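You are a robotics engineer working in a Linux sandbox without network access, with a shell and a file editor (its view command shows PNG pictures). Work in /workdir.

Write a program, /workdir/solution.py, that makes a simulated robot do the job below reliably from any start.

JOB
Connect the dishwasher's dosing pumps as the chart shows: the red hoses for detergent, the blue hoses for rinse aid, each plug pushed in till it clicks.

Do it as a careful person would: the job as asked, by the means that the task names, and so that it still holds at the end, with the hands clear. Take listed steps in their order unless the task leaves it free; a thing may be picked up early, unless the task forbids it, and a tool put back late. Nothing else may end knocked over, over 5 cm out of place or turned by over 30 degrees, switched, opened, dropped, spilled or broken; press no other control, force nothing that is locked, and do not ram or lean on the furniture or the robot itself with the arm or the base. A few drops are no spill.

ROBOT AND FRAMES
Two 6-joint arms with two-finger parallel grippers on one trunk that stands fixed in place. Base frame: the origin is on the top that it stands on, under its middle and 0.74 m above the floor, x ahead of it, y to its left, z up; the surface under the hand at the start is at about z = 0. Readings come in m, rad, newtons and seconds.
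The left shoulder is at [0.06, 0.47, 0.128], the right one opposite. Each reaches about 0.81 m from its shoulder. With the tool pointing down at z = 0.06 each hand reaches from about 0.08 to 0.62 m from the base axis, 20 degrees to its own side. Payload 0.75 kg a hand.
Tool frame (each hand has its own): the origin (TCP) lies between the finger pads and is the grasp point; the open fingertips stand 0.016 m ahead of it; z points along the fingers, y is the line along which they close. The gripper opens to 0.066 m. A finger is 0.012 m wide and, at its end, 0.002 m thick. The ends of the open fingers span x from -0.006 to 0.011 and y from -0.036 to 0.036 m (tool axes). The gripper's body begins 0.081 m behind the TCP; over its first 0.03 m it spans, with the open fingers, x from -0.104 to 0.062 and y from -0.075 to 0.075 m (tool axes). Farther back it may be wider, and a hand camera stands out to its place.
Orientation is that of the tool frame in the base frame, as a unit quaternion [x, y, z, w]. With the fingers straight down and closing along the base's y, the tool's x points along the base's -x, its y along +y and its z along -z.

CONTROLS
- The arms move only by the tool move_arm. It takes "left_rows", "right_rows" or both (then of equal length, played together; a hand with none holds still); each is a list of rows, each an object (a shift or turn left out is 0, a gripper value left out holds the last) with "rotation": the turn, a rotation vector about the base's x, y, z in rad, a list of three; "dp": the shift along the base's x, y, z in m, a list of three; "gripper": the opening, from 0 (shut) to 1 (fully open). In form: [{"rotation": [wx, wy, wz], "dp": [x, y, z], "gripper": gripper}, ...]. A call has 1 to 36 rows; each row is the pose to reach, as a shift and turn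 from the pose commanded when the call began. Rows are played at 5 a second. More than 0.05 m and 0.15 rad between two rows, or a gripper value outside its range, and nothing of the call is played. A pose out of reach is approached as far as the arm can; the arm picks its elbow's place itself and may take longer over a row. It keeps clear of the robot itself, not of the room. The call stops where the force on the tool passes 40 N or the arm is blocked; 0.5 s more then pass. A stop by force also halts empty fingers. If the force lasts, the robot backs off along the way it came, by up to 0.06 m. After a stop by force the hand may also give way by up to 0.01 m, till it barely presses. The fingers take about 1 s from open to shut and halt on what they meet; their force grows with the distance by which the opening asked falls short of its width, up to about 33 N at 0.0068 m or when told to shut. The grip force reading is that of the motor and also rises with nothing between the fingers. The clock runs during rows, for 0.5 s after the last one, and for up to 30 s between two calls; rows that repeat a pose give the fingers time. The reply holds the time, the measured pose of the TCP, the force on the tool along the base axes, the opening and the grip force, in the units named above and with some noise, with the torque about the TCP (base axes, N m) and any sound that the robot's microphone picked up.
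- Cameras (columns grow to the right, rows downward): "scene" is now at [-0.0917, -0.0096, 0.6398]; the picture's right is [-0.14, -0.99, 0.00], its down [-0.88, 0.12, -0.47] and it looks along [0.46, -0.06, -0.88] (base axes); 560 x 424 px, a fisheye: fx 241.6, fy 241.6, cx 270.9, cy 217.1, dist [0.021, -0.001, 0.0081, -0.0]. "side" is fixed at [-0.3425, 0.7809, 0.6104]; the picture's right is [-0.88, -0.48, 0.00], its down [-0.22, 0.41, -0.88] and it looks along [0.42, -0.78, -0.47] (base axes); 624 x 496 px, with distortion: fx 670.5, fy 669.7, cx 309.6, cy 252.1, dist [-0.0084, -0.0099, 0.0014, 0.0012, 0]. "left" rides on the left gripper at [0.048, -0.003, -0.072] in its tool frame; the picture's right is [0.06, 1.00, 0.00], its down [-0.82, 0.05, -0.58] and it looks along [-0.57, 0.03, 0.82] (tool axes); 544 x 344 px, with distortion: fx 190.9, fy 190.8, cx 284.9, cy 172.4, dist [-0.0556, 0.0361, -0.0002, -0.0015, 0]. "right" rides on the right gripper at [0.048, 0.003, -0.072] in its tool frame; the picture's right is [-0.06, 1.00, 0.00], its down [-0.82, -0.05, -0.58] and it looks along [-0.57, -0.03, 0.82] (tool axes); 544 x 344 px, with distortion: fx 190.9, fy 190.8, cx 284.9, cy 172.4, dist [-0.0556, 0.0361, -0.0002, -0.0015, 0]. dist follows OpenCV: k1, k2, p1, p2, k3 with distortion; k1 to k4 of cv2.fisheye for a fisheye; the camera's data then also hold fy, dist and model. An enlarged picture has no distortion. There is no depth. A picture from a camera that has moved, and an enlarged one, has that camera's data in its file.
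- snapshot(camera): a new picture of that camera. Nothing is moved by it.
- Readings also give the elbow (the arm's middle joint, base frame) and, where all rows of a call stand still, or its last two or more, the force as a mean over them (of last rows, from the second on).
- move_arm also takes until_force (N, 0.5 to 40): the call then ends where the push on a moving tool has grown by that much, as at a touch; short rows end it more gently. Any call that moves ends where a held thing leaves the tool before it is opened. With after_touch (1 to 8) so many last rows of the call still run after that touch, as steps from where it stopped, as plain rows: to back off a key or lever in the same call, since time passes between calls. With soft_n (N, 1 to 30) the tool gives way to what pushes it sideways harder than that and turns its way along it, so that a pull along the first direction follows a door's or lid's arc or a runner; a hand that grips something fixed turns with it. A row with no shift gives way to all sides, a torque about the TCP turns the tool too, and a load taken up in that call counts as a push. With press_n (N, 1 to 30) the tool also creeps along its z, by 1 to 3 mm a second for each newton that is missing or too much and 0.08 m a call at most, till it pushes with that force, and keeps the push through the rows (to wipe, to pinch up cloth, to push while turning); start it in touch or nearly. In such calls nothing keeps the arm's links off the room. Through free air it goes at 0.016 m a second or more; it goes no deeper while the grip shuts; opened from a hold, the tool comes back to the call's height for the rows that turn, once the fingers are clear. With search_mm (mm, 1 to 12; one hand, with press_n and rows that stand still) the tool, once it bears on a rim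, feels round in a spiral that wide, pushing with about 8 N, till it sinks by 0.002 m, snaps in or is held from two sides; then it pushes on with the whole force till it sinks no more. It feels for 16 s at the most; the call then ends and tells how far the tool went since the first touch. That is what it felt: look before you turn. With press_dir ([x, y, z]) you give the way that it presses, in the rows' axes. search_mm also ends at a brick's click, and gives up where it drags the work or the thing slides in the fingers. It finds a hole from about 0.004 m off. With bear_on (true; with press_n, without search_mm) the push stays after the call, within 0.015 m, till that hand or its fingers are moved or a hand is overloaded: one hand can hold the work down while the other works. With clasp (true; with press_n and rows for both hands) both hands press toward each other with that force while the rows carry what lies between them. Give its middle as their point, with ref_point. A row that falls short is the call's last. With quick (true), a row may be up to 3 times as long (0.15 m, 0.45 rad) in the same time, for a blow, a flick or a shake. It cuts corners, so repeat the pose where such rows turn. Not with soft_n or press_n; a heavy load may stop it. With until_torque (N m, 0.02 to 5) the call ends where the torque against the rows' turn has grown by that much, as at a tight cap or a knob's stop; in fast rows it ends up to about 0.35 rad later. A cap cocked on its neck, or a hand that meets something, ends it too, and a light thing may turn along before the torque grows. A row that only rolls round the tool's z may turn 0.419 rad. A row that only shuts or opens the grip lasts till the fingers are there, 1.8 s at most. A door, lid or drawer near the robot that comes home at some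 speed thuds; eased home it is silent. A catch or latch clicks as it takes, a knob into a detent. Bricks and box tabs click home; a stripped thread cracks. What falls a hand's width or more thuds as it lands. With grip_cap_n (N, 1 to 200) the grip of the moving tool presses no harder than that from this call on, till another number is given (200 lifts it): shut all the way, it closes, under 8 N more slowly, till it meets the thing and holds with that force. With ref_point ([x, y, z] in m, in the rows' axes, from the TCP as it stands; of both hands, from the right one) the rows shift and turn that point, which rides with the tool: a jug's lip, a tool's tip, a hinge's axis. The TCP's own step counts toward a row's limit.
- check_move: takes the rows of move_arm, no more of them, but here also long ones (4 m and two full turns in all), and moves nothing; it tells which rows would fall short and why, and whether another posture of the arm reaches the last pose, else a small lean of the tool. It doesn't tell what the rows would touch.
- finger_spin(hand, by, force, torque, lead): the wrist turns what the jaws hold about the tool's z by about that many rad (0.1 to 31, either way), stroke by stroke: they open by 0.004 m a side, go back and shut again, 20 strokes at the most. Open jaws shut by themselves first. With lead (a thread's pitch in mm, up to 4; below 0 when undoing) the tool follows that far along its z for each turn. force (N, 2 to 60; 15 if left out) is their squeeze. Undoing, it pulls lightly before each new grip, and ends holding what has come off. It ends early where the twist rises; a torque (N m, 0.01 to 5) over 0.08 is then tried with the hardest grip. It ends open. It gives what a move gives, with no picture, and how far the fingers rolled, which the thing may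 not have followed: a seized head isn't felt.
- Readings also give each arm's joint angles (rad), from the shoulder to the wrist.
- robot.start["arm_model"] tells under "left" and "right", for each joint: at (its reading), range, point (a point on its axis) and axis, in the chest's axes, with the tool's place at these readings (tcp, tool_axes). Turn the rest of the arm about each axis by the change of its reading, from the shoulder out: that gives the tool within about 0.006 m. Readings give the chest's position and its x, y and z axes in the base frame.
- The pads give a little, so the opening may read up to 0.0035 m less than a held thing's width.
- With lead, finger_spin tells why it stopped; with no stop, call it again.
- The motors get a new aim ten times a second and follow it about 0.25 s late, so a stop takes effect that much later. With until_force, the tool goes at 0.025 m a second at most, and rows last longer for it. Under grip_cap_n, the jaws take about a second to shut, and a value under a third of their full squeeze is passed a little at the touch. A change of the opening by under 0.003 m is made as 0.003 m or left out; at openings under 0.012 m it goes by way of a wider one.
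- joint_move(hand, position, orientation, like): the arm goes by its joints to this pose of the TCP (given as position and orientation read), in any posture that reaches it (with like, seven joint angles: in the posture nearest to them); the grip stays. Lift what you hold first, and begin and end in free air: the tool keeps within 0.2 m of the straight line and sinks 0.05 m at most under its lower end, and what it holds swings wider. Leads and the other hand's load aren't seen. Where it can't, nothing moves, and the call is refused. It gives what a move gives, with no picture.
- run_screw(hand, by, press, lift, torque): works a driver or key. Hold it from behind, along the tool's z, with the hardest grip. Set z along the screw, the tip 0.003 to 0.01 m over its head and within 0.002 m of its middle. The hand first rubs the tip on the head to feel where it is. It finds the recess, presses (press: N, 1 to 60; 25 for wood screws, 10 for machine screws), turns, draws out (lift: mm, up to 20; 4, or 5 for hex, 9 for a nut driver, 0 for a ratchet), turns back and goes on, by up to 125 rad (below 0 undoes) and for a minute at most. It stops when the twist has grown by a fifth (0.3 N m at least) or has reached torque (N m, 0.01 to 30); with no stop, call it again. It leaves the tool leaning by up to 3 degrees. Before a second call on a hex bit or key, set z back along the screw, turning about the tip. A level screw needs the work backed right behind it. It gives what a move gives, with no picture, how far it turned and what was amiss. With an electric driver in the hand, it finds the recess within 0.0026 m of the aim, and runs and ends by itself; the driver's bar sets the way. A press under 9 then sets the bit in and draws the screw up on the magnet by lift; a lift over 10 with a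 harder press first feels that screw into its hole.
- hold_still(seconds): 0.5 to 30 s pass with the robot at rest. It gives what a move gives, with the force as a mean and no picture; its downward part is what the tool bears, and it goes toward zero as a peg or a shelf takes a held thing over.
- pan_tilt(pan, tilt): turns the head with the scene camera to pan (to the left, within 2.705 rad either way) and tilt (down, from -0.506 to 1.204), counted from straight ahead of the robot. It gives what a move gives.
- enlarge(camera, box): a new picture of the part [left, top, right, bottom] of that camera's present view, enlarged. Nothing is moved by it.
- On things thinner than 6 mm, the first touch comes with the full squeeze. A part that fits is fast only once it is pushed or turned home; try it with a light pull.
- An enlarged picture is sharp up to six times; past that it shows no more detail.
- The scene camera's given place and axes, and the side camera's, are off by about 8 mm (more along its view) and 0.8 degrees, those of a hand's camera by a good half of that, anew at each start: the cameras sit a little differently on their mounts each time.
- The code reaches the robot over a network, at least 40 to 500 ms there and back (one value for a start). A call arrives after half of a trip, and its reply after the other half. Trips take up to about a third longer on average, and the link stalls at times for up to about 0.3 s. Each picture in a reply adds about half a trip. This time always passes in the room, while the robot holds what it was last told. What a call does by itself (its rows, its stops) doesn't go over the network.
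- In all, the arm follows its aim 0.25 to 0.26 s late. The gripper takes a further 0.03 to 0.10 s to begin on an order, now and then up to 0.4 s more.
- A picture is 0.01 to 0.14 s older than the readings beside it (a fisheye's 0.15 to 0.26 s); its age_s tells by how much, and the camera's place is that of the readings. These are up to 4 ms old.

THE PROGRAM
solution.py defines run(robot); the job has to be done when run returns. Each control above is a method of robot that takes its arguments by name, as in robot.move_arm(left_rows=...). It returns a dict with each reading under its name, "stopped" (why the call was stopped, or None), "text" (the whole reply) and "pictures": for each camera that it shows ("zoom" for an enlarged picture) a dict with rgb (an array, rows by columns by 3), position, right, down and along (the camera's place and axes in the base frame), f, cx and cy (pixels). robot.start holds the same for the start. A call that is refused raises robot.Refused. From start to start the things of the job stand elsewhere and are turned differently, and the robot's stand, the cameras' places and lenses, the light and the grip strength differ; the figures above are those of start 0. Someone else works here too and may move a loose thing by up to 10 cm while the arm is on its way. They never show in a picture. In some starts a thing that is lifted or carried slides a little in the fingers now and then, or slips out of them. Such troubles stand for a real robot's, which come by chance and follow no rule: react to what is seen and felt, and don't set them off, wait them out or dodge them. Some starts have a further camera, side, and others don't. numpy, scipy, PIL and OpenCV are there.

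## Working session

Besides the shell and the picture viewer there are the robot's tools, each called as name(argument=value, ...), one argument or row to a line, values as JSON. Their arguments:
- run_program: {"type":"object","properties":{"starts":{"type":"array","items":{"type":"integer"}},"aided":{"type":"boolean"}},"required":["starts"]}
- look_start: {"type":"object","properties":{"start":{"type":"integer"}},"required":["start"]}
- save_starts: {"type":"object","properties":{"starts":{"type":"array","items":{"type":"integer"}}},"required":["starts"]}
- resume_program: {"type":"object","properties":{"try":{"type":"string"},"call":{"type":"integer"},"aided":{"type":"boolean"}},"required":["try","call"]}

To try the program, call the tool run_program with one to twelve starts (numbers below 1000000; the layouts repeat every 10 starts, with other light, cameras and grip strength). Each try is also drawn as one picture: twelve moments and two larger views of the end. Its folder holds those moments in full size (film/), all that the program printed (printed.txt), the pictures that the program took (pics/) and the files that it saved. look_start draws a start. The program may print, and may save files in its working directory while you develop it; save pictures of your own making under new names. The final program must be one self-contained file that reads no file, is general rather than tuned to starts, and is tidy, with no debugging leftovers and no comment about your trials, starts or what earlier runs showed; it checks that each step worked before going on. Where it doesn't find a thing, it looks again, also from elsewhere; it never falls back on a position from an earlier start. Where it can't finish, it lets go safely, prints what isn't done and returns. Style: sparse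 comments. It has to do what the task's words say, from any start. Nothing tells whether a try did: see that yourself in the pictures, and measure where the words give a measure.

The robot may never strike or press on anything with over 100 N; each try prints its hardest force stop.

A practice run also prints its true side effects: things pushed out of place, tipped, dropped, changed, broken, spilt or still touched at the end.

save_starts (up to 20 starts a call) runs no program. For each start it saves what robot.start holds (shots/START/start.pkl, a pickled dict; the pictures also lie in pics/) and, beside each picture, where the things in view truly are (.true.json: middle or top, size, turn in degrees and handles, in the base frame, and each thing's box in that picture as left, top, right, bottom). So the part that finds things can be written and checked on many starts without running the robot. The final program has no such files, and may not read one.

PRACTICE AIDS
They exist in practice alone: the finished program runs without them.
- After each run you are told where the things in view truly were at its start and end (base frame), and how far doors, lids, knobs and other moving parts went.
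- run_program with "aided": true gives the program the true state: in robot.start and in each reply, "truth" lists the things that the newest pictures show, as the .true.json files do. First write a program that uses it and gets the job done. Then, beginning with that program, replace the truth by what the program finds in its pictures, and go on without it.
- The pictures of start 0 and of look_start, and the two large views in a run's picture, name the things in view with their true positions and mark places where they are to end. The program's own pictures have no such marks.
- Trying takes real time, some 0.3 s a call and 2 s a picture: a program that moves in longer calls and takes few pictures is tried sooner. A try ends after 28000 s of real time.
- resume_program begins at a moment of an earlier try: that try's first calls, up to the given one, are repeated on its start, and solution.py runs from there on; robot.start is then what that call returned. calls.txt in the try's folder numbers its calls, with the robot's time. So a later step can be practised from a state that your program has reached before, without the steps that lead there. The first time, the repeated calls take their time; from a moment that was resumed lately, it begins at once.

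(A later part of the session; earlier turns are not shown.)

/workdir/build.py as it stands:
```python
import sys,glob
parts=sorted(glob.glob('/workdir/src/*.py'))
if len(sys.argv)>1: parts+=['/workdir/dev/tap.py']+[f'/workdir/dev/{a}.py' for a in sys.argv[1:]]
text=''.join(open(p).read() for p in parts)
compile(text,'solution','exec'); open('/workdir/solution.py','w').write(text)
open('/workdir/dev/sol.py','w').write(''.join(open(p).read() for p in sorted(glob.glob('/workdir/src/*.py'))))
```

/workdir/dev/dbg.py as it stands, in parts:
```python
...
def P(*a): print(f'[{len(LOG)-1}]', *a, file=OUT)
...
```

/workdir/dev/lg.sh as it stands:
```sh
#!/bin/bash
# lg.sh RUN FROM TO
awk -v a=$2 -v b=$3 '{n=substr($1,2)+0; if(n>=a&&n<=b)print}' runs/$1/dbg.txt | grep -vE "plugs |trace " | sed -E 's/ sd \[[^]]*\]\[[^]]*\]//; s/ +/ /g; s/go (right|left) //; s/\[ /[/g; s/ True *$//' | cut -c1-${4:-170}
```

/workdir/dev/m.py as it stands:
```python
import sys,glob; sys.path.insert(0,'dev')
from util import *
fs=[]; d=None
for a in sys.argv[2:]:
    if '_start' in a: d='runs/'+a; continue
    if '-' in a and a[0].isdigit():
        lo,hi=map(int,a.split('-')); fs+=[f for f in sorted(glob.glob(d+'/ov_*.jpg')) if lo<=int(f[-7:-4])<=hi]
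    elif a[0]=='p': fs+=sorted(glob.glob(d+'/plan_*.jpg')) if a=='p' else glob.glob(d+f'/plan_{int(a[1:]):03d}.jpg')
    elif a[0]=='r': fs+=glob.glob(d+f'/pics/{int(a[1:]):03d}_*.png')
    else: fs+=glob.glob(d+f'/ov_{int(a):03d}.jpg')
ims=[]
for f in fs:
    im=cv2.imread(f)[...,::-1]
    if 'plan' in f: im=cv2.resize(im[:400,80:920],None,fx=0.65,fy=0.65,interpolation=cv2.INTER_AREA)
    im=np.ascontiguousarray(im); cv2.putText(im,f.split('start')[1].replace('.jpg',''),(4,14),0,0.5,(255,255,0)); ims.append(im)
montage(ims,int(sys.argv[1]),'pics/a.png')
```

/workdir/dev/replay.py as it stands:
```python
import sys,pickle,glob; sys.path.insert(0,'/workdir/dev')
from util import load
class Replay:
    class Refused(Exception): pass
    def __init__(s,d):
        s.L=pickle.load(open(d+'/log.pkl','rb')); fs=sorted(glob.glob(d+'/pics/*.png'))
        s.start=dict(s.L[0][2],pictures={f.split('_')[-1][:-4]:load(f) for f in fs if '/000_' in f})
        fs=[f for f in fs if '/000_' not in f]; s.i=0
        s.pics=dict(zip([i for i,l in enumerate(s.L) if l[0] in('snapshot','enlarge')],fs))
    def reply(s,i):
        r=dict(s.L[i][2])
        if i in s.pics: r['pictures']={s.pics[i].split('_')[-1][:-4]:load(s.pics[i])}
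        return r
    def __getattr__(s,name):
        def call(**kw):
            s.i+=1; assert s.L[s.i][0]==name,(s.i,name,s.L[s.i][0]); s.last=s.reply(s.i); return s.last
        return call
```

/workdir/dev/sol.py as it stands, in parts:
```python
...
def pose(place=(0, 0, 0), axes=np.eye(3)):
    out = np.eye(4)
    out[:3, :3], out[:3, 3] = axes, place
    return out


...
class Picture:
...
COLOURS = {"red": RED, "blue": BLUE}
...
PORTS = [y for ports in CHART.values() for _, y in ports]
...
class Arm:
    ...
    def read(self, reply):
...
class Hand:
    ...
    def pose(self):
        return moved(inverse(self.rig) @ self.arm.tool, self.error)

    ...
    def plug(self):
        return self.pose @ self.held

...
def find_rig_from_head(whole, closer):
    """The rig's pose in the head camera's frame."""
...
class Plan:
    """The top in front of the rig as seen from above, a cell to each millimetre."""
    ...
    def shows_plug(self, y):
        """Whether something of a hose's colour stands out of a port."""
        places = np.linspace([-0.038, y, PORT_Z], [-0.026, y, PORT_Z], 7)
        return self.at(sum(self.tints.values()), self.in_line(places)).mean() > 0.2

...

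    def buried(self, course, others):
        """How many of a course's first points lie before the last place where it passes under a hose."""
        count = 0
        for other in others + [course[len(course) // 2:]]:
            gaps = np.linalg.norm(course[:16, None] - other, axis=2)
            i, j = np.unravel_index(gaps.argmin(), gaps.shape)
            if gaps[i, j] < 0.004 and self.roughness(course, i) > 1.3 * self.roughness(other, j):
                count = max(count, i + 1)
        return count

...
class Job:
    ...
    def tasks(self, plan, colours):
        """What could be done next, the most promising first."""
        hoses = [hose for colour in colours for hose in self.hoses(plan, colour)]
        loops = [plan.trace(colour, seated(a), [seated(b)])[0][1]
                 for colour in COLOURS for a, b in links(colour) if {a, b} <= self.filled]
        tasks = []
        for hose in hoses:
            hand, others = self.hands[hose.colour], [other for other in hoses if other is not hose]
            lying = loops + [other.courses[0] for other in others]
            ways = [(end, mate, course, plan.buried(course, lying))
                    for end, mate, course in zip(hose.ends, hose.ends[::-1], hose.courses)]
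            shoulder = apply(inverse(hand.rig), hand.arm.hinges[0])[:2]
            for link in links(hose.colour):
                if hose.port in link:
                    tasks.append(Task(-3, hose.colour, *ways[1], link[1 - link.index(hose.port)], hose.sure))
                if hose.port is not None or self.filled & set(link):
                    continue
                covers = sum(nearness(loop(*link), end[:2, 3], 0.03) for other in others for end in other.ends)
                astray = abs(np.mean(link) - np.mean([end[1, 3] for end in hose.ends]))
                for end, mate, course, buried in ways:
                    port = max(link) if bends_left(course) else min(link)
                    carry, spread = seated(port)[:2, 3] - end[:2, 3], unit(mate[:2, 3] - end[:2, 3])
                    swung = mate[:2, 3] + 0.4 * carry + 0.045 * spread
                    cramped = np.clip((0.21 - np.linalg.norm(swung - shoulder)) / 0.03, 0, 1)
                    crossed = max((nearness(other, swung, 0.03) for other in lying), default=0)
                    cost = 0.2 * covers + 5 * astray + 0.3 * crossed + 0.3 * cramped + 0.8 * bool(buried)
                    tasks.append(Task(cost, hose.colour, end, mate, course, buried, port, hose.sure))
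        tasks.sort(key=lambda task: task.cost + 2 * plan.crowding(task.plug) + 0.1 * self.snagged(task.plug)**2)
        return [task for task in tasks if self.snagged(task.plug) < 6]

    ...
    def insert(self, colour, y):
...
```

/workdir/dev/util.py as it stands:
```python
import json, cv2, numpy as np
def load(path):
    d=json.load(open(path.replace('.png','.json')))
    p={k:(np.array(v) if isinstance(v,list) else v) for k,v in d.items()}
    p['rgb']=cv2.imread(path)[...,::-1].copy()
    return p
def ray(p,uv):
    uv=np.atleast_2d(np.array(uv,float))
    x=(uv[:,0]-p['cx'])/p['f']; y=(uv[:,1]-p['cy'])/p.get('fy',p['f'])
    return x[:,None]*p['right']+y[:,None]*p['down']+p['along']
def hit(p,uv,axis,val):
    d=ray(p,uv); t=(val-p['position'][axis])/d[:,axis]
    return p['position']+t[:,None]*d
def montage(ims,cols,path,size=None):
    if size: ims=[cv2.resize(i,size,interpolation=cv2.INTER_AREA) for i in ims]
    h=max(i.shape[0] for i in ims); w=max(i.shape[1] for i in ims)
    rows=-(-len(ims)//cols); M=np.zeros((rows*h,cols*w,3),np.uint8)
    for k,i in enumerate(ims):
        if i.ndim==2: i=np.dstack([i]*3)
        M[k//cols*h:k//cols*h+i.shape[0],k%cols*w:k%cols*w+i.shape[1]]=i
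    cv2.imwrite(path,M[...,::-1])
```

run_program(
  starts=[167,177,165,169,161,160,163,168],
  aided=true,
)

```text
start 167: the program ran to its end; ended at 1003 s after 593 calls; force stops 0; side effects: none; picture: runs/033_start167/film.png
truly, at the start (base frame, m): red hose middle [0.124, 0.293, 0.004]; red hose plug middle [0.208, 0.377, 0.007], turned -62.0 degrees; red hose plug middle [0.241, 0.313, 0.007], turned -62.0 degrees; red hose middle [0.151, 0.112, 0.004]; red hose plug middle [0.269, 0.118, 0.007], turned -105.0 degrees; red hose plug middle [0.251, 0.049, 0.007], turned -105.0 degrees; blue hose middle [0.06, -0.273, 0.004]; blue hose plug middle [0.175, -0.241, 0.007], turned -92.0 degrees; blue hose plug middle [0.172, -0.313, 0.007], turned -92.0 degrees; blue hose middle [0.112, -0.095, 0.004]; blue hose plug middle [0.23, -0.102, 0.007], turned -111.0 degrees; blue hose plug middle [0.204, -0.169, 0.007], turned -111.0 degrees
truly, at the end (base frame, m): red hose middle [0.18, 0.285, 0.022]; red hose plug middle [0.29, 0.35, 0.04], turned -90.0 degrees; red hose plug middle [0.29, 0.219, 0.04], turned -90.0 degrees; red hose middle [0.179, 0.108, 0.023]; red hose plug middle [0.29, 0.165, 0.04], turned -90.0 degrees; red hose plug middle [0.29, 0.05, 0.04], turned -91.0 degrees; blue hose middle [0.184, -0.217, 0.025]; blue hose plug middle [0.29, -0.125, 0.04], turned -90.0 degrees; blue hose plug middle [0.29, -0.31, 0.04], turned -91.0 degrees; blue hose middle [0.183, -0.095, 0.021]; blue hose plug middle [0.29, -0.01, 0.04], turned -89.0 degrees; blue hose plug middle [0.29, -0.179, 0.04], turned -90.0 degrees
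All eight plugs are clicked in as the chart shows.
|28:0.145+|69:0.03D|89:0.03+|133:-0.199D|152:-0.03D|171:-0.03+|216:-0.199+|257:-0.145D|277:-0.33D|295:-0.33+|337:-0.145+|383:~0.33D|403:0.199D|420:0.199+|460:0.33 NOINS|478:0.33 NOPICK|490:draw0.33|502:0.33+|545:........

start 177: the program ran to its end; ended at 939 s after 559 calls; force stops 0; side effects: none; picture: runs/033_start177/film.png
truly, at the start (base frame, m): red hose middle [0.124, 0.293, 0.004]; red hose plug middle [0.208, 0.377, 0.007], turned -62.0 degrees; red hose plug middle [0.241, 0.313, 0.007], turned -62.0 degrees; red hose middle [0.151, 0.112, 0.004]; red hose plug middle [0.269, 0.118, 0.007], turned -105.0 degrees; red hose plug middle [0.251, 0.049, 0.007], turned -105.0 degrees; blue hose middle [0.06, -0.273, 0.004]; blue hose plug middle [0.175, -0.241, 0.007], turned -92.0 degrees; blue hose plug middle [0.172, -0.313, 0.007], turned -92.0 degrees; blue hose middle [0.112, -0.095, 0.004]; blue hose plug middle [0.231, -0.102, 0.007], turned -111.0 degrees; blue hose plug middle [0.204, -0.169, 0.007], turned -111.0 degrees
truly, at the end (base frame, m): red hose middle [0.18, 0.284, 0.022]; red hose plug middle [0.29, 0.35, 0.04], turned -90.0 degrees; red hose plug middle [0.29, 0.219, 0.04], turned -90.0 degrees; red hose middle [0.179, 0.108, 0.022]; red hose plug middle [0.29, 0.165, 0.04], turned -90.0 degrees; red hose plug middle [0.29, 0.05, 0.04], turned -90.0 degrees; blue hose middle [0.184, -0.217, 0.026]; blue hose plug middle [0.29, -0.125, 0.04], turned -89.0 degrees; blue hose plug middle [0.29, -0.31, 0.04], turned -91.0 degrees; blue hose middle [0.183, -0.094, 0.021]; blue hose plug middle [0.29, -0.01, 0.04], turned -89.0 degrees; blue hose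 plug middle [0.29, -0.179, 0.04], turned -91.0 degrees
All eight plugs are clicked in as the chart shows.
|28:0.03D|47:0.145+|85:0.03+|123:-0.199D|141:-0.03+|186:-0.199+|230:-0.145D|251:-0.33+|296:draw-0.145|309:-0.145+|353:~0.33D|375:0.33m+|433:0.199D|453:0.199+|492:........

start 165: the program ran to its end; ended at 889 s after 666 calls; force stops 0; side effects: none; picture: runs/033_start165/film.png
truly, at the start (base frame, m): red hose middle [0.128, 0.206, 0.004]; red hose plug middle [0.225, 0.274, 0.007], turned -73.0 degrees; red hose plug middle [0.247, 0.205, 0.007], turned -73.0 degrees; red hose middle [0.143, 0.081, 0.004]; red hose plug middle [0.259, 0.105, 0.007], turned -96.0 degrees; red hose plug middle [0.252, 0.033, 0.007], turned -96.0 degrees; blue hose middle [0.053, -0.204, 0.006]; blue hose plug middle [0.159, -0.24, 0.01], turned 84.0 degrees; blue hose plug middle [0.143, -0.26, 0.01], turned 42.0 degrees; blue hose middle [0.141, -0.073, 0.004]; blue hose plug middle [0.249, -0.016, 0.007], turned -77.0 degrees; blue hose plug middle [0.254, -0.083, 0.007], turned -76.0 degrees
truly, at the end (base frame, m): red hose middle [0.18, 0.284, 0.022]; red hose plug middle [0.29, 0.35, 0.04], turned -90.0 degrees; red hose plug middle [0.29, 0.219, 0.04], turned -91.0 degrees; red hose middle [0.179, 0.108, 0.022]; red hose plug middle [0.29, 0.165, 0.04], turned -90.0 degrees; red hose plug middle [0.29, 0.05, 0.04], turned -91.0 degrees; blue hose middle [0.184, -0.217, 0.029]; blue hose plug middle [0.29, -0.309, 0.04], turned 88.0 degrees; blue hose plug middle [0.29, -0.125, 0.04], turned 90.0 degrees; blue hose middle [0.183, -0.095, 0.022]; blue hose plug middle [0.29, -0.01, 0.04], turned -88.0 degrees; blue hose plug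 middle [0.29, -0.179, 0.04], turned -91.0 degrees
All eight plugs are clicked in as the chart shows.
|28:0.33D|47:0.199D|65:0.33+|111:0.199+|157:0.03+|201:0.145 NOPICK|217:0.145 NOPICK|232:draw0.145|244:0.145D|264:0.145+|313:-0.03D|333:-0.199D|354:-0.199+|397:-0.03+|440:-0.33D|460:-0.145D|480:-0.145m+|540:-0.33+|583:j.....j...

start 169: the program ran to its end; ended at 695 s after 530 calls; force stops 0; side effects: none; picture: runs/033_start169/film.png
truly, at the start (base frame, m): red hose middle [-0.023, 0.197, 0.004]; red hose plug middle [0.067, 0.284, 0.007], turned -62.0 degrees; red hose plug middle [0.094, 0.202, 0.008], turned -66.0 degrees; red hose middle [0.117, 0.205, 0.004]; red hose plug middle [0.236, 0.208, 0.007], turned -106.0 degrees; red hose plug middle [0.216, 0.139, 0.007], turned -106.0 degrees; blue hose middle [0.075, -0.23, 0.004]; blue hose plug middle [0.187, -0.19, 0.007], turned -88.0 degrees; blue hose plug middle [0.189, -0.262, 0.007], turned -88.0 degrees; blue hose middle [0.135, -0.072, 0.004]; blue hose plug middle [0.236, -0.009, 0.007], turned -76.0 degrees; blue hose plug middle [0.254, -0.079, 0.007], turned -76.0 degrees
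truly, at the end (base frame, m): red hose middle [0.18, 0.284, 0.022]; red hose plug middle [0.29, 0.35, 0.04], turned -90.0 degrees; red hose plug middle [0.29, 0.219, 0.04], turned -90.0 degrees; red hose middle [0.179, 0.109, 0.022]; red hose plug middle [0.29, 0.165, 0.04], turned -91.0 degrees; red hose plug middle [0.29, 0.05, 0.04], turned -90.0 degrees; blue hose middle [0.185, -0.218, 0.021]; blue hose plug middle [0.29, -0.125, 0.039], turned -90.0 degrees; blue hose plug middle [0.29, -0.31, 0.04], turned -90.0 degrees; blue hose middle [0.183, -0.094, 0.024]; blue hose plug middle [0.29, -0.01, 0.04], turned -90.0 degrees; blue hose plug middle [0.29, -0.179, 0.04], turned -90.0 degrees
All eight plugs are clicked in as the chart shows.
|28:-0.145D|47:-0.145+|89:-0.33D|107:-0.33+|149:-0.199D|169:-0.199+|210:-0.03+|254:0.03D|273:0.03+|315:0.145D|335:0.145+|377:0.33+|414:draw0.199|426:0.199D|443:0.199+|485:........

start 161: the program ran to its end; ended at 782 s after 581 calls; force stops 0; side effects: none; picture: runs/033_start161/film.png
truly, at the start (base frame, m): red hose middle [0.086, 0.285, 0.004]; red hose plug middle [0.185, 0.352, 0.007], turned -73.0 degrees; red hose plug middle [0.205, 0.283, 0.007], turned -73.0 degrees; red hose middle [0.084, 0.116, 0.004]; red hose plug middle [0.197, 0.154, 0.007], turned -89.0 degrees; red hose plug middle [0.198, 0.082, 0.007], turned -89.0 degrees; blue hose middle [0.129, -0.284, 0.004]; blue hose plug middle [0.242, -0.247, 0.007], turned -90.0 degrees; blue hose plug middle [0.243, -0.319, 0.007], turned -90.0 degrees; blue hose middle [0.09, -0.118, 0.004]; blue hose plug middle [0.171, -0.031, 0.007], turned -60.0 degrees; blue hose plug middle [0.207, -0.094, 0.007], turned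 -60.0 degrees
truly, at the end (base frame, m): red hose middle [0.18, 0.285, 0.022]; red hose plug middle [0.29, 0.35, 0.04], turned -90.0 degrees; red hose plug middle [0.29, 0.219, 0.04], turned -91.0 degrees; red hose middle [0.179, 0.108, 0.022]; red hose plug middle [0.29, 0.165, 0.04], turned -90.0 degrees; red hose plug middle [0.29, 0.05, 0.04], turned -90.0 degrees; blue hose middle [0.184, -0.217, 0.025]; blue hose plug middle [0.29, -0.125, 0.04], turned -89.0 degrees; blue hose plug middle [0.29, -0.31, 0.04], turned -90.0 degrees; blue hose middle [0.183, -0.095, 0.021]; blue hose plug middle [0.29, -0.01, 0.04], turned -90.0 degrees; blue hose plug middle [0.29, -0.179, 0.04], turned -90.0 degrees
All eight plugs are clicked in as the chart shows.
|28:0.145D|47:0.03D|66:0.145+|109:0.03 NOINS|129:0.03+|175:-0.03D|195:~0.33D|217:0.199D|234:0.199+|276:0.33+|320:-0.03+|365:-0.199D|385:-0.199+|430:-0.145+|471:-0.33D|490:-0.33+|533:........

start 160: the program ran to its end; ended at 819 s after 591 calls; force stops 0; side effects: none; picture: runs/033_start160/film.png
truly, at the start (base frame, m): red hose middle [0.1, 0.283, 0.004]; red hose plug middle [0.201, 0.345, 0.007], turned -76.0 degrees; red hose plug middle [0.219, 0.275, 0.007], turned -76.0 degrees; red hose middle [0.081, 0.16, 0.004]; red hose plug middle [0.199, 0.17, 0.007], turned -103.0 degrees; red hose plug middle [0.183, 0.1, 0.007], turned -103.0 degrees; blue hose middle [0.122, -0.278, 0.004]; blue hose plug middle [0.24, -0.293, 0.007], turned -115.0 degrees; blue hose plug middle [0.209, -0.359, 0.007], turned -115.0 degrees; blue hose middle [0.134, 0.043, 0.004]; blue hose plug middle [0.25, 0.07, 0.007], turned -94.0 degrees; blue hose plug middle [0.244, -0.001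, 0.007], turned -94.0 degrees
truly, at the end (base frame, m): red hose middle [0.18, 0.284, 0.022]; red hose plug middle [0.29, 0.35, 0.04], turned -90.0 degrees; red hose plug middle [0.29, 0.219, 0.04], turned -90.0 degrees; red hose middle [0.187, 0.075, 0.028]; red hose plug middle [0.29, 0.165, 0.04], turned -89.0 degrees; red hose plug middle [0.29, 0.05, 0.04], turned -89.0 degrees; blue hose middle [0.185, -0.217, 0.02]; blue hose plug middle [0.29, -0.125, 0.04], turned -90.0 degrees; blue hose plug middle [0.29, -0.31, 0.04], turned -91.0 degrees; blue hose middle [0.191, -0.067, 0.024]; blue hose plug middle [0.29, -0.01, 0.04], turned -91.0 degrees; blue hose plug middle [0.29, -0.178, 0.04], turned -92.0 degrees
All eight plugs are clicked in as the chart shows.
|28:~0.33D|51:~0.33+|98:0.199D|115:0.199+|159:0.03 NOINS|181:0.145+|219:draw0.03|232:0.03 NOPICK|249:draw0.03|263:0.03+|309:~-0.33D|329:-0.33+|369:-0.145D|388:-0.145+|432:-0.03+|475:-0.199D|498:-0.199+|543:........

start 163: the program ran to its end; ended at 752 s after 560 calls; force stops 0; side effects: none; picture: runs/033_start163/film.png
truly, at the start (base frame, m): red hose middle [0.05, 0.284, 0.004]; red hose plug middle [0.168, 0.277, 0.007], turned -110.0 degrees; red hose plug middle [0.143, 0.21, 0.007], turned -110.0 degrees; red hose middle [0.097, 0.172, 0.004]; red hose plug middle [0.215, 0.162, 0.007], turned -113.0 degrees; red hose plug middle [0.187, 0.095, 0.007], turned -113.0 degrees; blue hose middle [0.046, -0.292, 0.004]; blue hose plug middle [0.159, -0.255, 0.007], turned -90.0 degrees; blue hose plug middle [0.159, -0.327, 0.007], turned -90.0 degrees; blue hose middle [0.135, -0.101, 0.004]; blue hose plug middle [0.252, -0.126, 0.007], turned -120.0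 degrees; blue hose plug middle [0.216, -0.188, 0.007], turned -120.0 degrees
truly, at the end (base frame, m): red hose middle [0.18, 0.285, 0.022]; red hose plug middle [0.29, 0.35, 0.04], turned -90.0 degrees; red hose plug middle [0.29, 0.219, 0.04], turned -91.0 degrees; red hose middle [0.179, 0.108, 0.022]; red hose plug middle [0.29, 0.165, 0.04], turned -91.0 degrees; red hose plug middle [0.29, 0.05, 0.04], turned -90.0 degrees; blue hose middle [0.184, -0.217, 0.025]; blue hose plug middle [0.29, -0.125, 0.04], turned -90.0 degrees; blue hose plug middle [0.29, -0.31, 0.04], turned -91.0 degrees; blue hose middle [0.183, -0.095, 0.021]; blue hose plug middle [0.29, -0.01, 0.04], turned -90.0 degrees; blue hose plug middle [0.29, -0.179, 0.04], turned -90.0 degrees
All eight plugs are clicked in as the chart shows.
|28:0.03D|48:0.145D|68:0.03+|108:0.145+|149:0.199D|168:0.199+|210:0.33D|228:0.33+|271:-0.199D|290:-0.03D|309:-0.03+|354:-0.199+|390:-0.145D|407:-0.33D|424:-0.33+|467:-0.145+|513:........

start 168: the program ran to its end; ended at 871 s after 525 calls; force stops 0; side effects: none; picture: runs/033_start168/film.png
truly, at the start (base frame, m): red hose middle [0.138, 0.248, 0.004]; red hose plug middle [0.221, 0.333, 0.007], turned -62.0 degrees; red hose plug middle [0.255, 0.27, 0.007], turned -62.0 degrees; red hose middle [0.153, 0.115, 0.004]; red hose plug middle [0.257, 0.172, 0.007], turned -79.0 degrees; red hose plug middle [0.271, 0.101, 0.007], turned -79.0 degrees; blue hose middle [0.098, -0.284, 0.004]; blue hose plug middle [0.216, -0.272, 0.007], turned -102.0 degrees; blue hose plug middle [0.201, -0.343, 0.007], turned -102.0 degrees; blue hose middle [0.075, -0.117, 0.004]; blue hose plug middle [0.183, -0.068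, 0.007], turned -83.0 degrees; blue hose plug middle [0.191, -0.14, 0.007], turned -83.0 degrees
truly, at the end (base frame, m): red hose middle [0.18, 0.284, 0.023]; red hose plug middle [0.29, 0.35, 0.04], turned -90.0 degrees; red hose plug middle [0.29, 0.219, 0.04], turned -90.0 degrees; red hose middle [0.179, 0.108, 0.023]; red hose plug middle [0.29, 0.165, 0.04], turned -90.0 degrees; red hose plug middle [0.29, 0.05, 0.04], turned -91.0 degrees; blue hose middle [0.184, -0.218, 0.025]; blue hose plug middle [0.29, -0.125, 0.04], turned -89.0 degrees; blue hose plug middle [0.29, -0.31, 0.04], turned -90.0 degrees; blue hose middle [0.183, -0.094, 0.021]; blue hose plug middle [0.29, -0.01, 0.04], turned -90.0 degrees; blue hose plug middle [0.29, -0.179, 0.04], turned -91.0 degrees
All eight plugs are clicked in as the chart shows.
|28:-0.199D|47:-0.03+|90:-0.199+|131:0.33m+|184:0.199D|203:0.199+|244:0.145D|266:0.145+|313:0.03+|359:-0.145D|376:-0.33D|393:-0.145+|433:-0.33+|476:........
```

```bash
cd /workdir; python3 dev/m.py 3 033_start160 p159 p181 p219 p232 p249 p263 p309 p432 p475 p498 p543; dev/lg.sh 033_start160 159 181 150 | cut -c1-200; dev/lg.sh 033_start160 232 249 150
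```

```text
[159] TASKS [(0.34, 0.0, 'r', '[-116. 80.]', 0.03, True, 0), (0.44, 0.0, 'r', '[-100. 151.]', 0.145, True, 0), (0.55, 0.0, 'b', '[-89. -380.]', -0.33,
[160] reaches True [-125.5 82. 19.2][
[160] HOLD [0. -35. 0.]
[162] [-125.5 82. 49.2] miss [-0.7 -0. -2.2] F [0.8 -11.4 -4.4]
[163] plug [-118.3 81.6 7.5][0.1 0.7 -12.9]truth [0.183, 0.1, 0.007] -13.0 90 (share 0.87 n 302)
[164] [-127.6 83.7 25.5] miss [0.1 1.1 1.3] F [-1.8 -3.9 5.7]
[165] plug [-118.2 81.6 7.3][-0. 0.7 -13. ]truth [0.183, 0.1, 0.007] -13.0 90 (share 0.87 n 274)
[166] [-127.5 83.8 19.3] miss [-0.1 1.5 -0.2] F [-0.8 -2.6 5.3]
[167] [-127.5 83.8 19.3] miss [0.3 0. -0.7] F [1.6 11.7 2. ]
[169] plug [-118.4 80.8 7.2][-0.2 0.7 -13.3]truth [0.183, 0.099, 0.008] -13.0 90 (share 0.80 n 250)
[169] grip True 0.0137 [-7.2 -0.2 -6. ] [-0. 0.4 -0.4] 0.80
[169] PICK True [-116. 80. 7.4][0. 0. -12.] 0.03
[170] [-161.3 90. 22. ] miss [-0.3 0.3 -0.8] F [0. -11.8 -7.4] True tip [-129.6 53.1 -30.9]
[171] reaches True [-56.9 29.8 52.3][-0. 
[172] [-56.9 29.8 52.3] miss [-1.9 0.5 -1.7] F [-1.6 -3. 4.8] True tip [-26. 0.6 -1.6]
[173] plug [-50.1 30.8 37.5][0.7 -22. 0.1]truth [0.251, 0.05, 0.037] -9.0 112 (share 0.73 n 201)
[173] grip False 0.0137 [-8.7 -0.2 -1.5] [-0.2 -22.5 -0. ] 0.73
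[173] INSERT False
[174] [-127. 82.7 27. ] miss [2.2 1.3 4.2] F [0.3 -3.4 6.5] True tip [-94.2 47.3 -12.6]
[175] [-127. 82.7 21. ] miss [2.8 0.5 3.9] F [1.4 -2.7 12.1] True tip [-93.6 46.5 -18.6]
[176] [-127. 82.7 25.7] miss [0.6 0.2 -0.3] F [-0.1 0.7 -5.4] True tip [-95.9 46. -18.5]
[178] [-140.4 85.8 56.2] miss [-0.1 0.6 -2.5] F [2.2 0.8 -8.6] True tip [-109.9 49.6 9.7]
[179] [-81.9 449.2 300. ] miss [-1.4 -1. 6.9] F [-4.2 -2.7 -10.6]
[181] TASKS [(0.41, 0.0, 'r', '[-98. 151.]', 0.145, True, 0), (0.32, 0.0, 'r', '[-113. 77.]', 0.03, True, 0), (0.55, 0.0, 'b', '[-89. -380.]', -0.33, 
[232] TASKS [(-3.0, 0.22, 'r', '[-27. 62.]', 0.03, True, 0), (0.55, 0.0, 'b', '[-89. -380.]', -0.33, True, 0), (0.66, 0.0, 'b', '[-53. -22.]', -0.199,
[233] reaches True [-36.5 64. 19.2][15. 
[233] HOLD [0. -35. 0.]
[235] [-36.5 64. 49.2] miss [-0.8 0.1 -3.4] F [-1.7 0.3 -6.5]
[236] plug [-30.5 61.9 8.2][6.2 -0.3 -12.6]truth [0.25, 0.07, 0.007] -5.0 90 (share 0.86 n 268)
[240] [-40.2 62.7 26. ] miss [2. -2.1 3.5] F [4.8 -9.9 19.6]
[241] plug [-29.9 61.7 7.9][7.4 -0.5 -12.5]truth [0.271, 0.082, 0.008] -12.0 90 (share 0.84 n 262)
[242] [-39.7 62.3 19.7] miss [1.1 -2.4 9.8] F [1.8 11.3 24.9]
[243] [-39.7 62.3 30.3] miss [-0.1 -1.1 -0.4] F [4.3 6.1 13.7]
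[244] grip False 0.0 [-10.3 0. 6.1] [0. 0.3 0. ] 0.84
[244] PICK False [-27. 62. 7.4][0. 0. -12.] 0.03
[246] [-57. 60.4 62.6] miss [-5.2 4.4 -21.8] F [3. -11.5 -6.8] True tip [-26.5 29.4 -22.7]
[247] [-81.9 449.2 300. ] miss [-3.3 0.3 8.1] F [-2.8 -2.5 -11. ]
[249] TASKS [(-3.0, 0.0, 'r', '[-27. 61.]', 0.03, True, 0), (0.55, 0.0, 'b', '[-89. -380.]', -0.33, True, 0), (0.68, 0.0, 'b', '[-57. -316.]', -0.145,
```

View /workdir/pics/a.png

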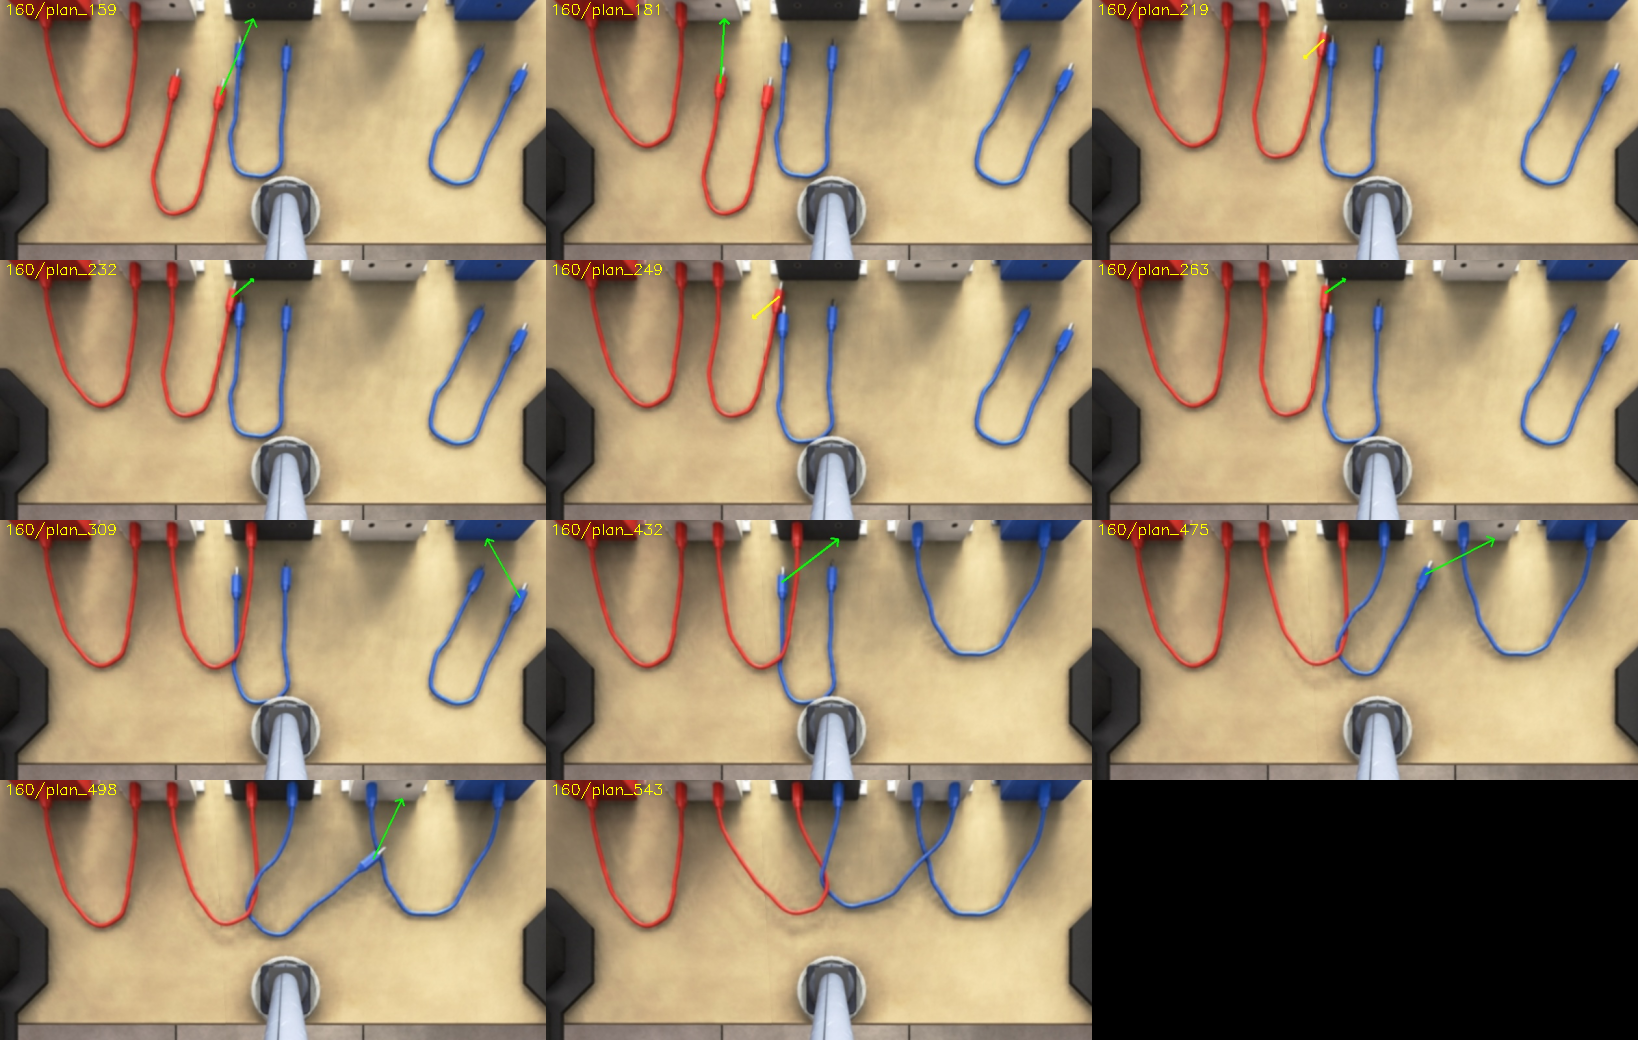

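```bash
cd /workdir; tail -qn1 runs/027_start50/printed.txt runs/028_start60/printed.txt; python3 dev/m.py 3 027_start50 p323 p382 p401 $(ls runs/027_start50/plan_4[1-9]*.jpg | sed -E 's/.*plan_([0-9]+).jpg/p\1/') 028_start60 p416 p438 $(ls runs/028_start60/plan_{4[4-9],5}*.jpg | sed -E 's/.*plan_([0-9]+).jpg/p\1/')
```

```text
|28:~0.33D|52:0.199D|70:~0.33+|114:0.199+|156:0.03D|176:0.145D|194:0.145+|236:0.03+|277:~-0.33+|323:-0.145D|342:-0.145+|382:-0.199D|401:-0.03+|442:draw-0.199|455:-0.199+|496:........
|28:~0.33D|50:0.199D|67:0.199+|113:0.33+|158:0.03D|180:0.145+|226:0.03+|271:~-0.33D|294:-0.145D|312:-0.33m+|374:-0.145+|416:-0.03D|438:-0.199D|457:-0.03+|499:-0.199m+|561:........
```

View /workdir/pics/a.png

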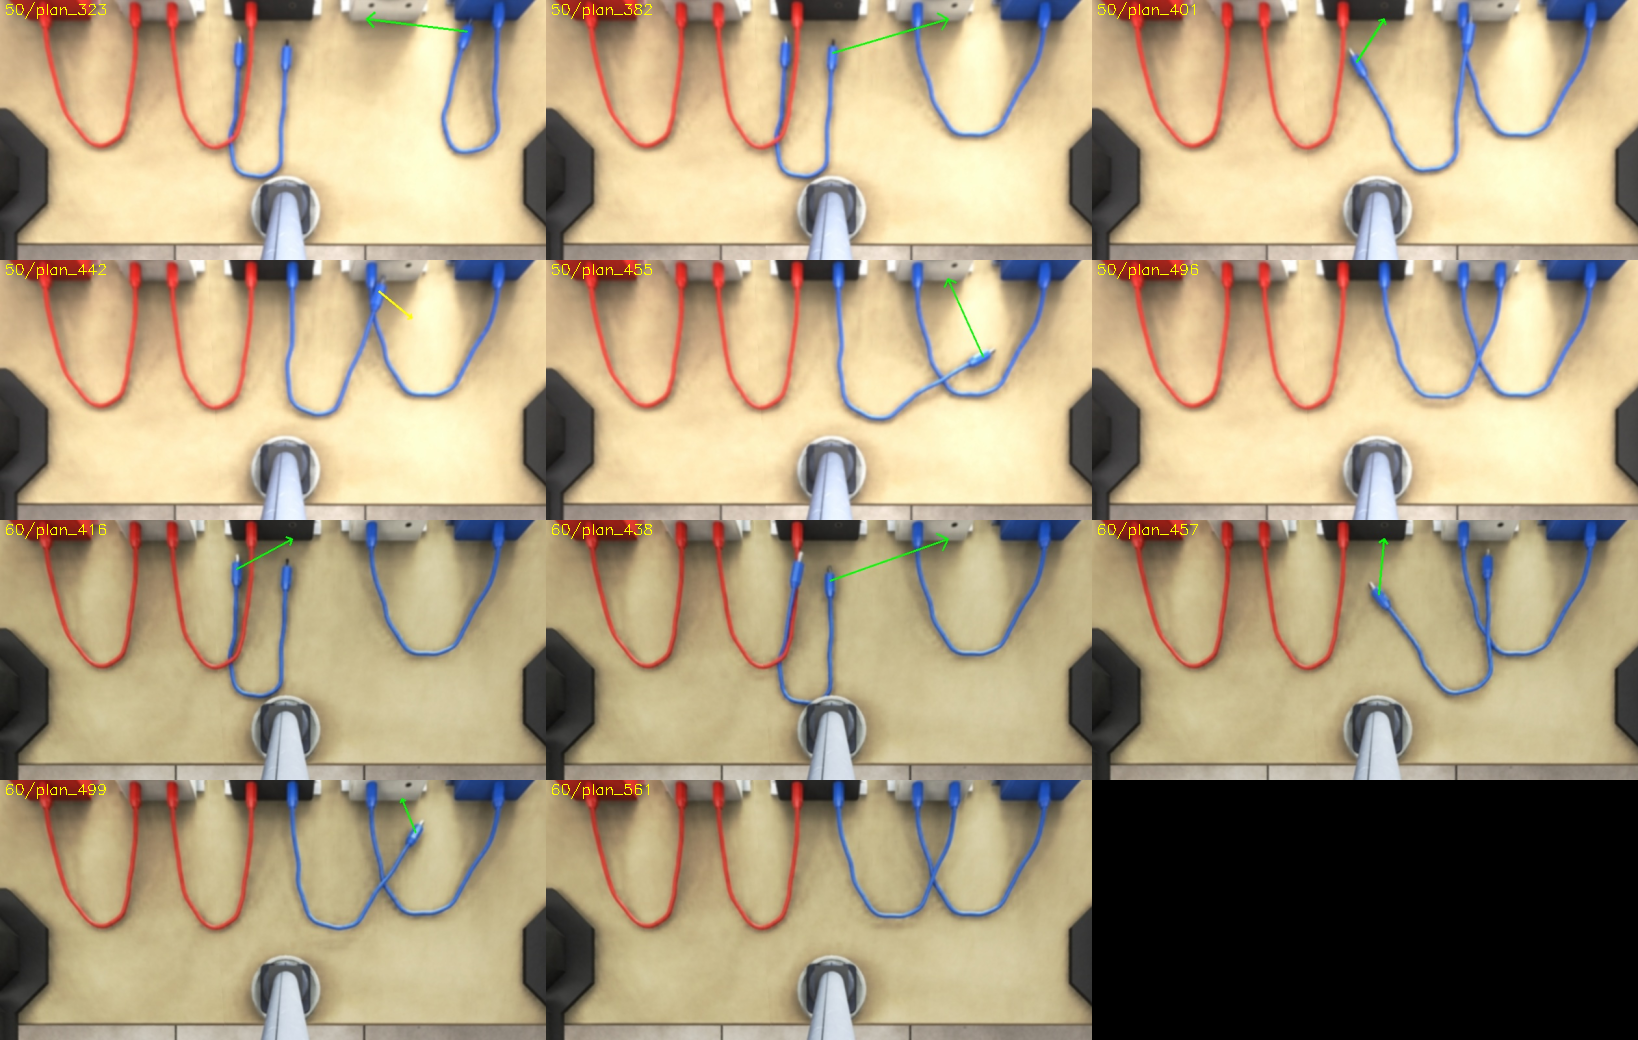

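```bash
cd /workdir; python3 - <<'E'
def sub(f,a,b):
    s=open(f).read(); assert s.count(a)==1,(f,a,s.count(a)); open(f,'w').write(s.replace(a,b))
f='src/f_job.py'
sub('src/e_scene.py','def buried(self, course, others):','def buried(self, course, others, first):')
sub('src/e_scene.py','course[:16, None]','course[:first, None]')
sub(f,'plan.buried(course, lying))','plan.buried(course, lying, 16))')
sub(f,'''                    cost = 0.2 * covers + 5 * astray + 0.3 * crossed + 0.3 * cramped + 0.8 * bool(buried)
''','''                    beneath = bool(buried or plan.buried(course, lying, 30))
                    cost = 0.2 * covers + 5 * astray + 0.3 * crossed + 0.3 * cramped + 0.8 * beneath
''')
E
python3 build.py; cat > dev/x7.py <<'E'
import sys,glob,types; sys.path.insert(0,'dev')
from replay import *
from sol import *
np.set_printoptions(precision=0,suppress=True)
for a in sys.argv[1:]:
    d,*ns=a.split(':'); R=Replay('runs/'+d); ks=sorted(R.pics); P=lambda i:Picture(load(R.pics[i]))
    j=Job(R); w=P(ks[0]); view=find_rig_from_head(w,[P(ks[1]),P(ks[2])]).view
    for h in j.hands.values(): h.rig=pose((w.camera@view)[:3,3]*[1,1,0])
    for n in map(int,ns):
        p=Plan([P(n-1),P(n)],view); j.filled={y for y in PORTS if p.shows_plug(y)}
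        print(d,n,[(round(float(t.cost),2),t.colour[0],str(t.plug[:2,3]*1000),t.port,int(t.buried)) for t in j.tasks(p,COLOURS)[:4]])
E
export OMP_NUM_THREADS=1; python3 dev/x7.py 033_start160:309:432 027_start50:382:401:442:455 028_start60:416:438:457:499 & python3 dev/x7.py 032_start105:28:322:366 027_start57:346:389 027_start51:421; wait
```

```text
032_start105 28 [(0.22, 'r', '[-50. 187.]', 0.199, 0), (0.22, 'r', '[-73. 255.]', 0.33, 0), (0.22, 'r', '[-46.  13.]', 0.03, 0), (0.24, 'r', '[-39.  85.]', 0.145, 0)]
032_start105 322 [(0.48, 'b', '[-139. -262.]', -0.33, 0), (1.08, 'b', '[-155. -283.]', -0.145, 3)]
032_start105 366 [(-3.0, 'b', '[ -36. -231.]', -0.145, 0)]
027_start57 346 [(0.12, 'r', '[-38.  23.]', 0.03, 0), (0.27, 'r', '[-36. 112.]', 0.145, 0), (0.63, 'b', '[ -44. -142.]', -0.145, 0), (1.21, 'b', '[ -41. -177.]', -0.33, 5)]
027_start57 389 [(-3.0, 'b', '[ -21. -185.]', -0.33, 7), (0.12, 'r', '[-38.  23.]', 0.03, 0), (0.26, 'r', '[-36. 112.]', 0.145, 0)]
027_start51 421 [(0.33, 'b', '[ -48. -140.]', -0.145, 0), (0.35, 'b', '[ -13. -208.]', -0.33, 0)]
033_start160 309 [(0.55, 'b', '[ -89. -380.]', -0.33, 0), (0.71, 'b', '[ -57. -316.]', -0.145, 0), (0.95, 'b', '[-55. -20.]', -0.199, 0), (1.34, 'b', '[ -89. -380.]', -0.199, 0)]
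033_start160 432 [(0.95, 'b', '[-55. -20.]', -0.199, 0), (1.48, 'b', '[-66.  56.]', -0.03, 0)]
027_start50 382 [(0.92, 'b', '[-52. -22.]', -0.199, 0), (1.45, 'b', '[-47.  50.]', -0.03, 0)]
027_start50 401 [(0.2, 'b', '[-66.  12.]', -0.03, 0), (1.29, 'b', '[ -16. -161.]', -0.199, 2)]
027_start50 442 [(-3.0, 'b', '[ -19. -164.]', -0.199, 0)]
027_start50 455 [(-3.0, 'b', '[-119. -253.]', -0.199, 0)]
028_start60 416 [(0.95, 'b', '[-53. -20.]', -0.199, 0), (1.47, 'b', '[-46.  55.]', -0.03, 0)]
028_start60 438 [(0.61, 'b', '[-47.  32.]', -0.03, 0), (0.72, 'b', '[-64. -18.]', -0.199, 0)]
028_start60 457 [(0.05, 'b', '[-85. -22.]', -0.03, 0), (0.24, 'b', '[ -37. -189.]', -0.199, 0)]
028_start60 499 [(-3.0, 'b', '[ -51. -220.]', -0.199, 0)]
```

```bash
cd /workdir && python3 build.py && wc -l solution.py && awk 'length>120' solution.py | wc -l && grep -n -i -E "truth|debug|trial|start [0-9]|layout|imwrite|open\(|np\.save|pickle" solution.py; python3 -c "import ast;ast.parse(open('solution.py').read())" && ls runs | tail -5
```

```text
1177 solution.py
0
033_start165
033_start167
033_start168
033_start169
033_start177
```

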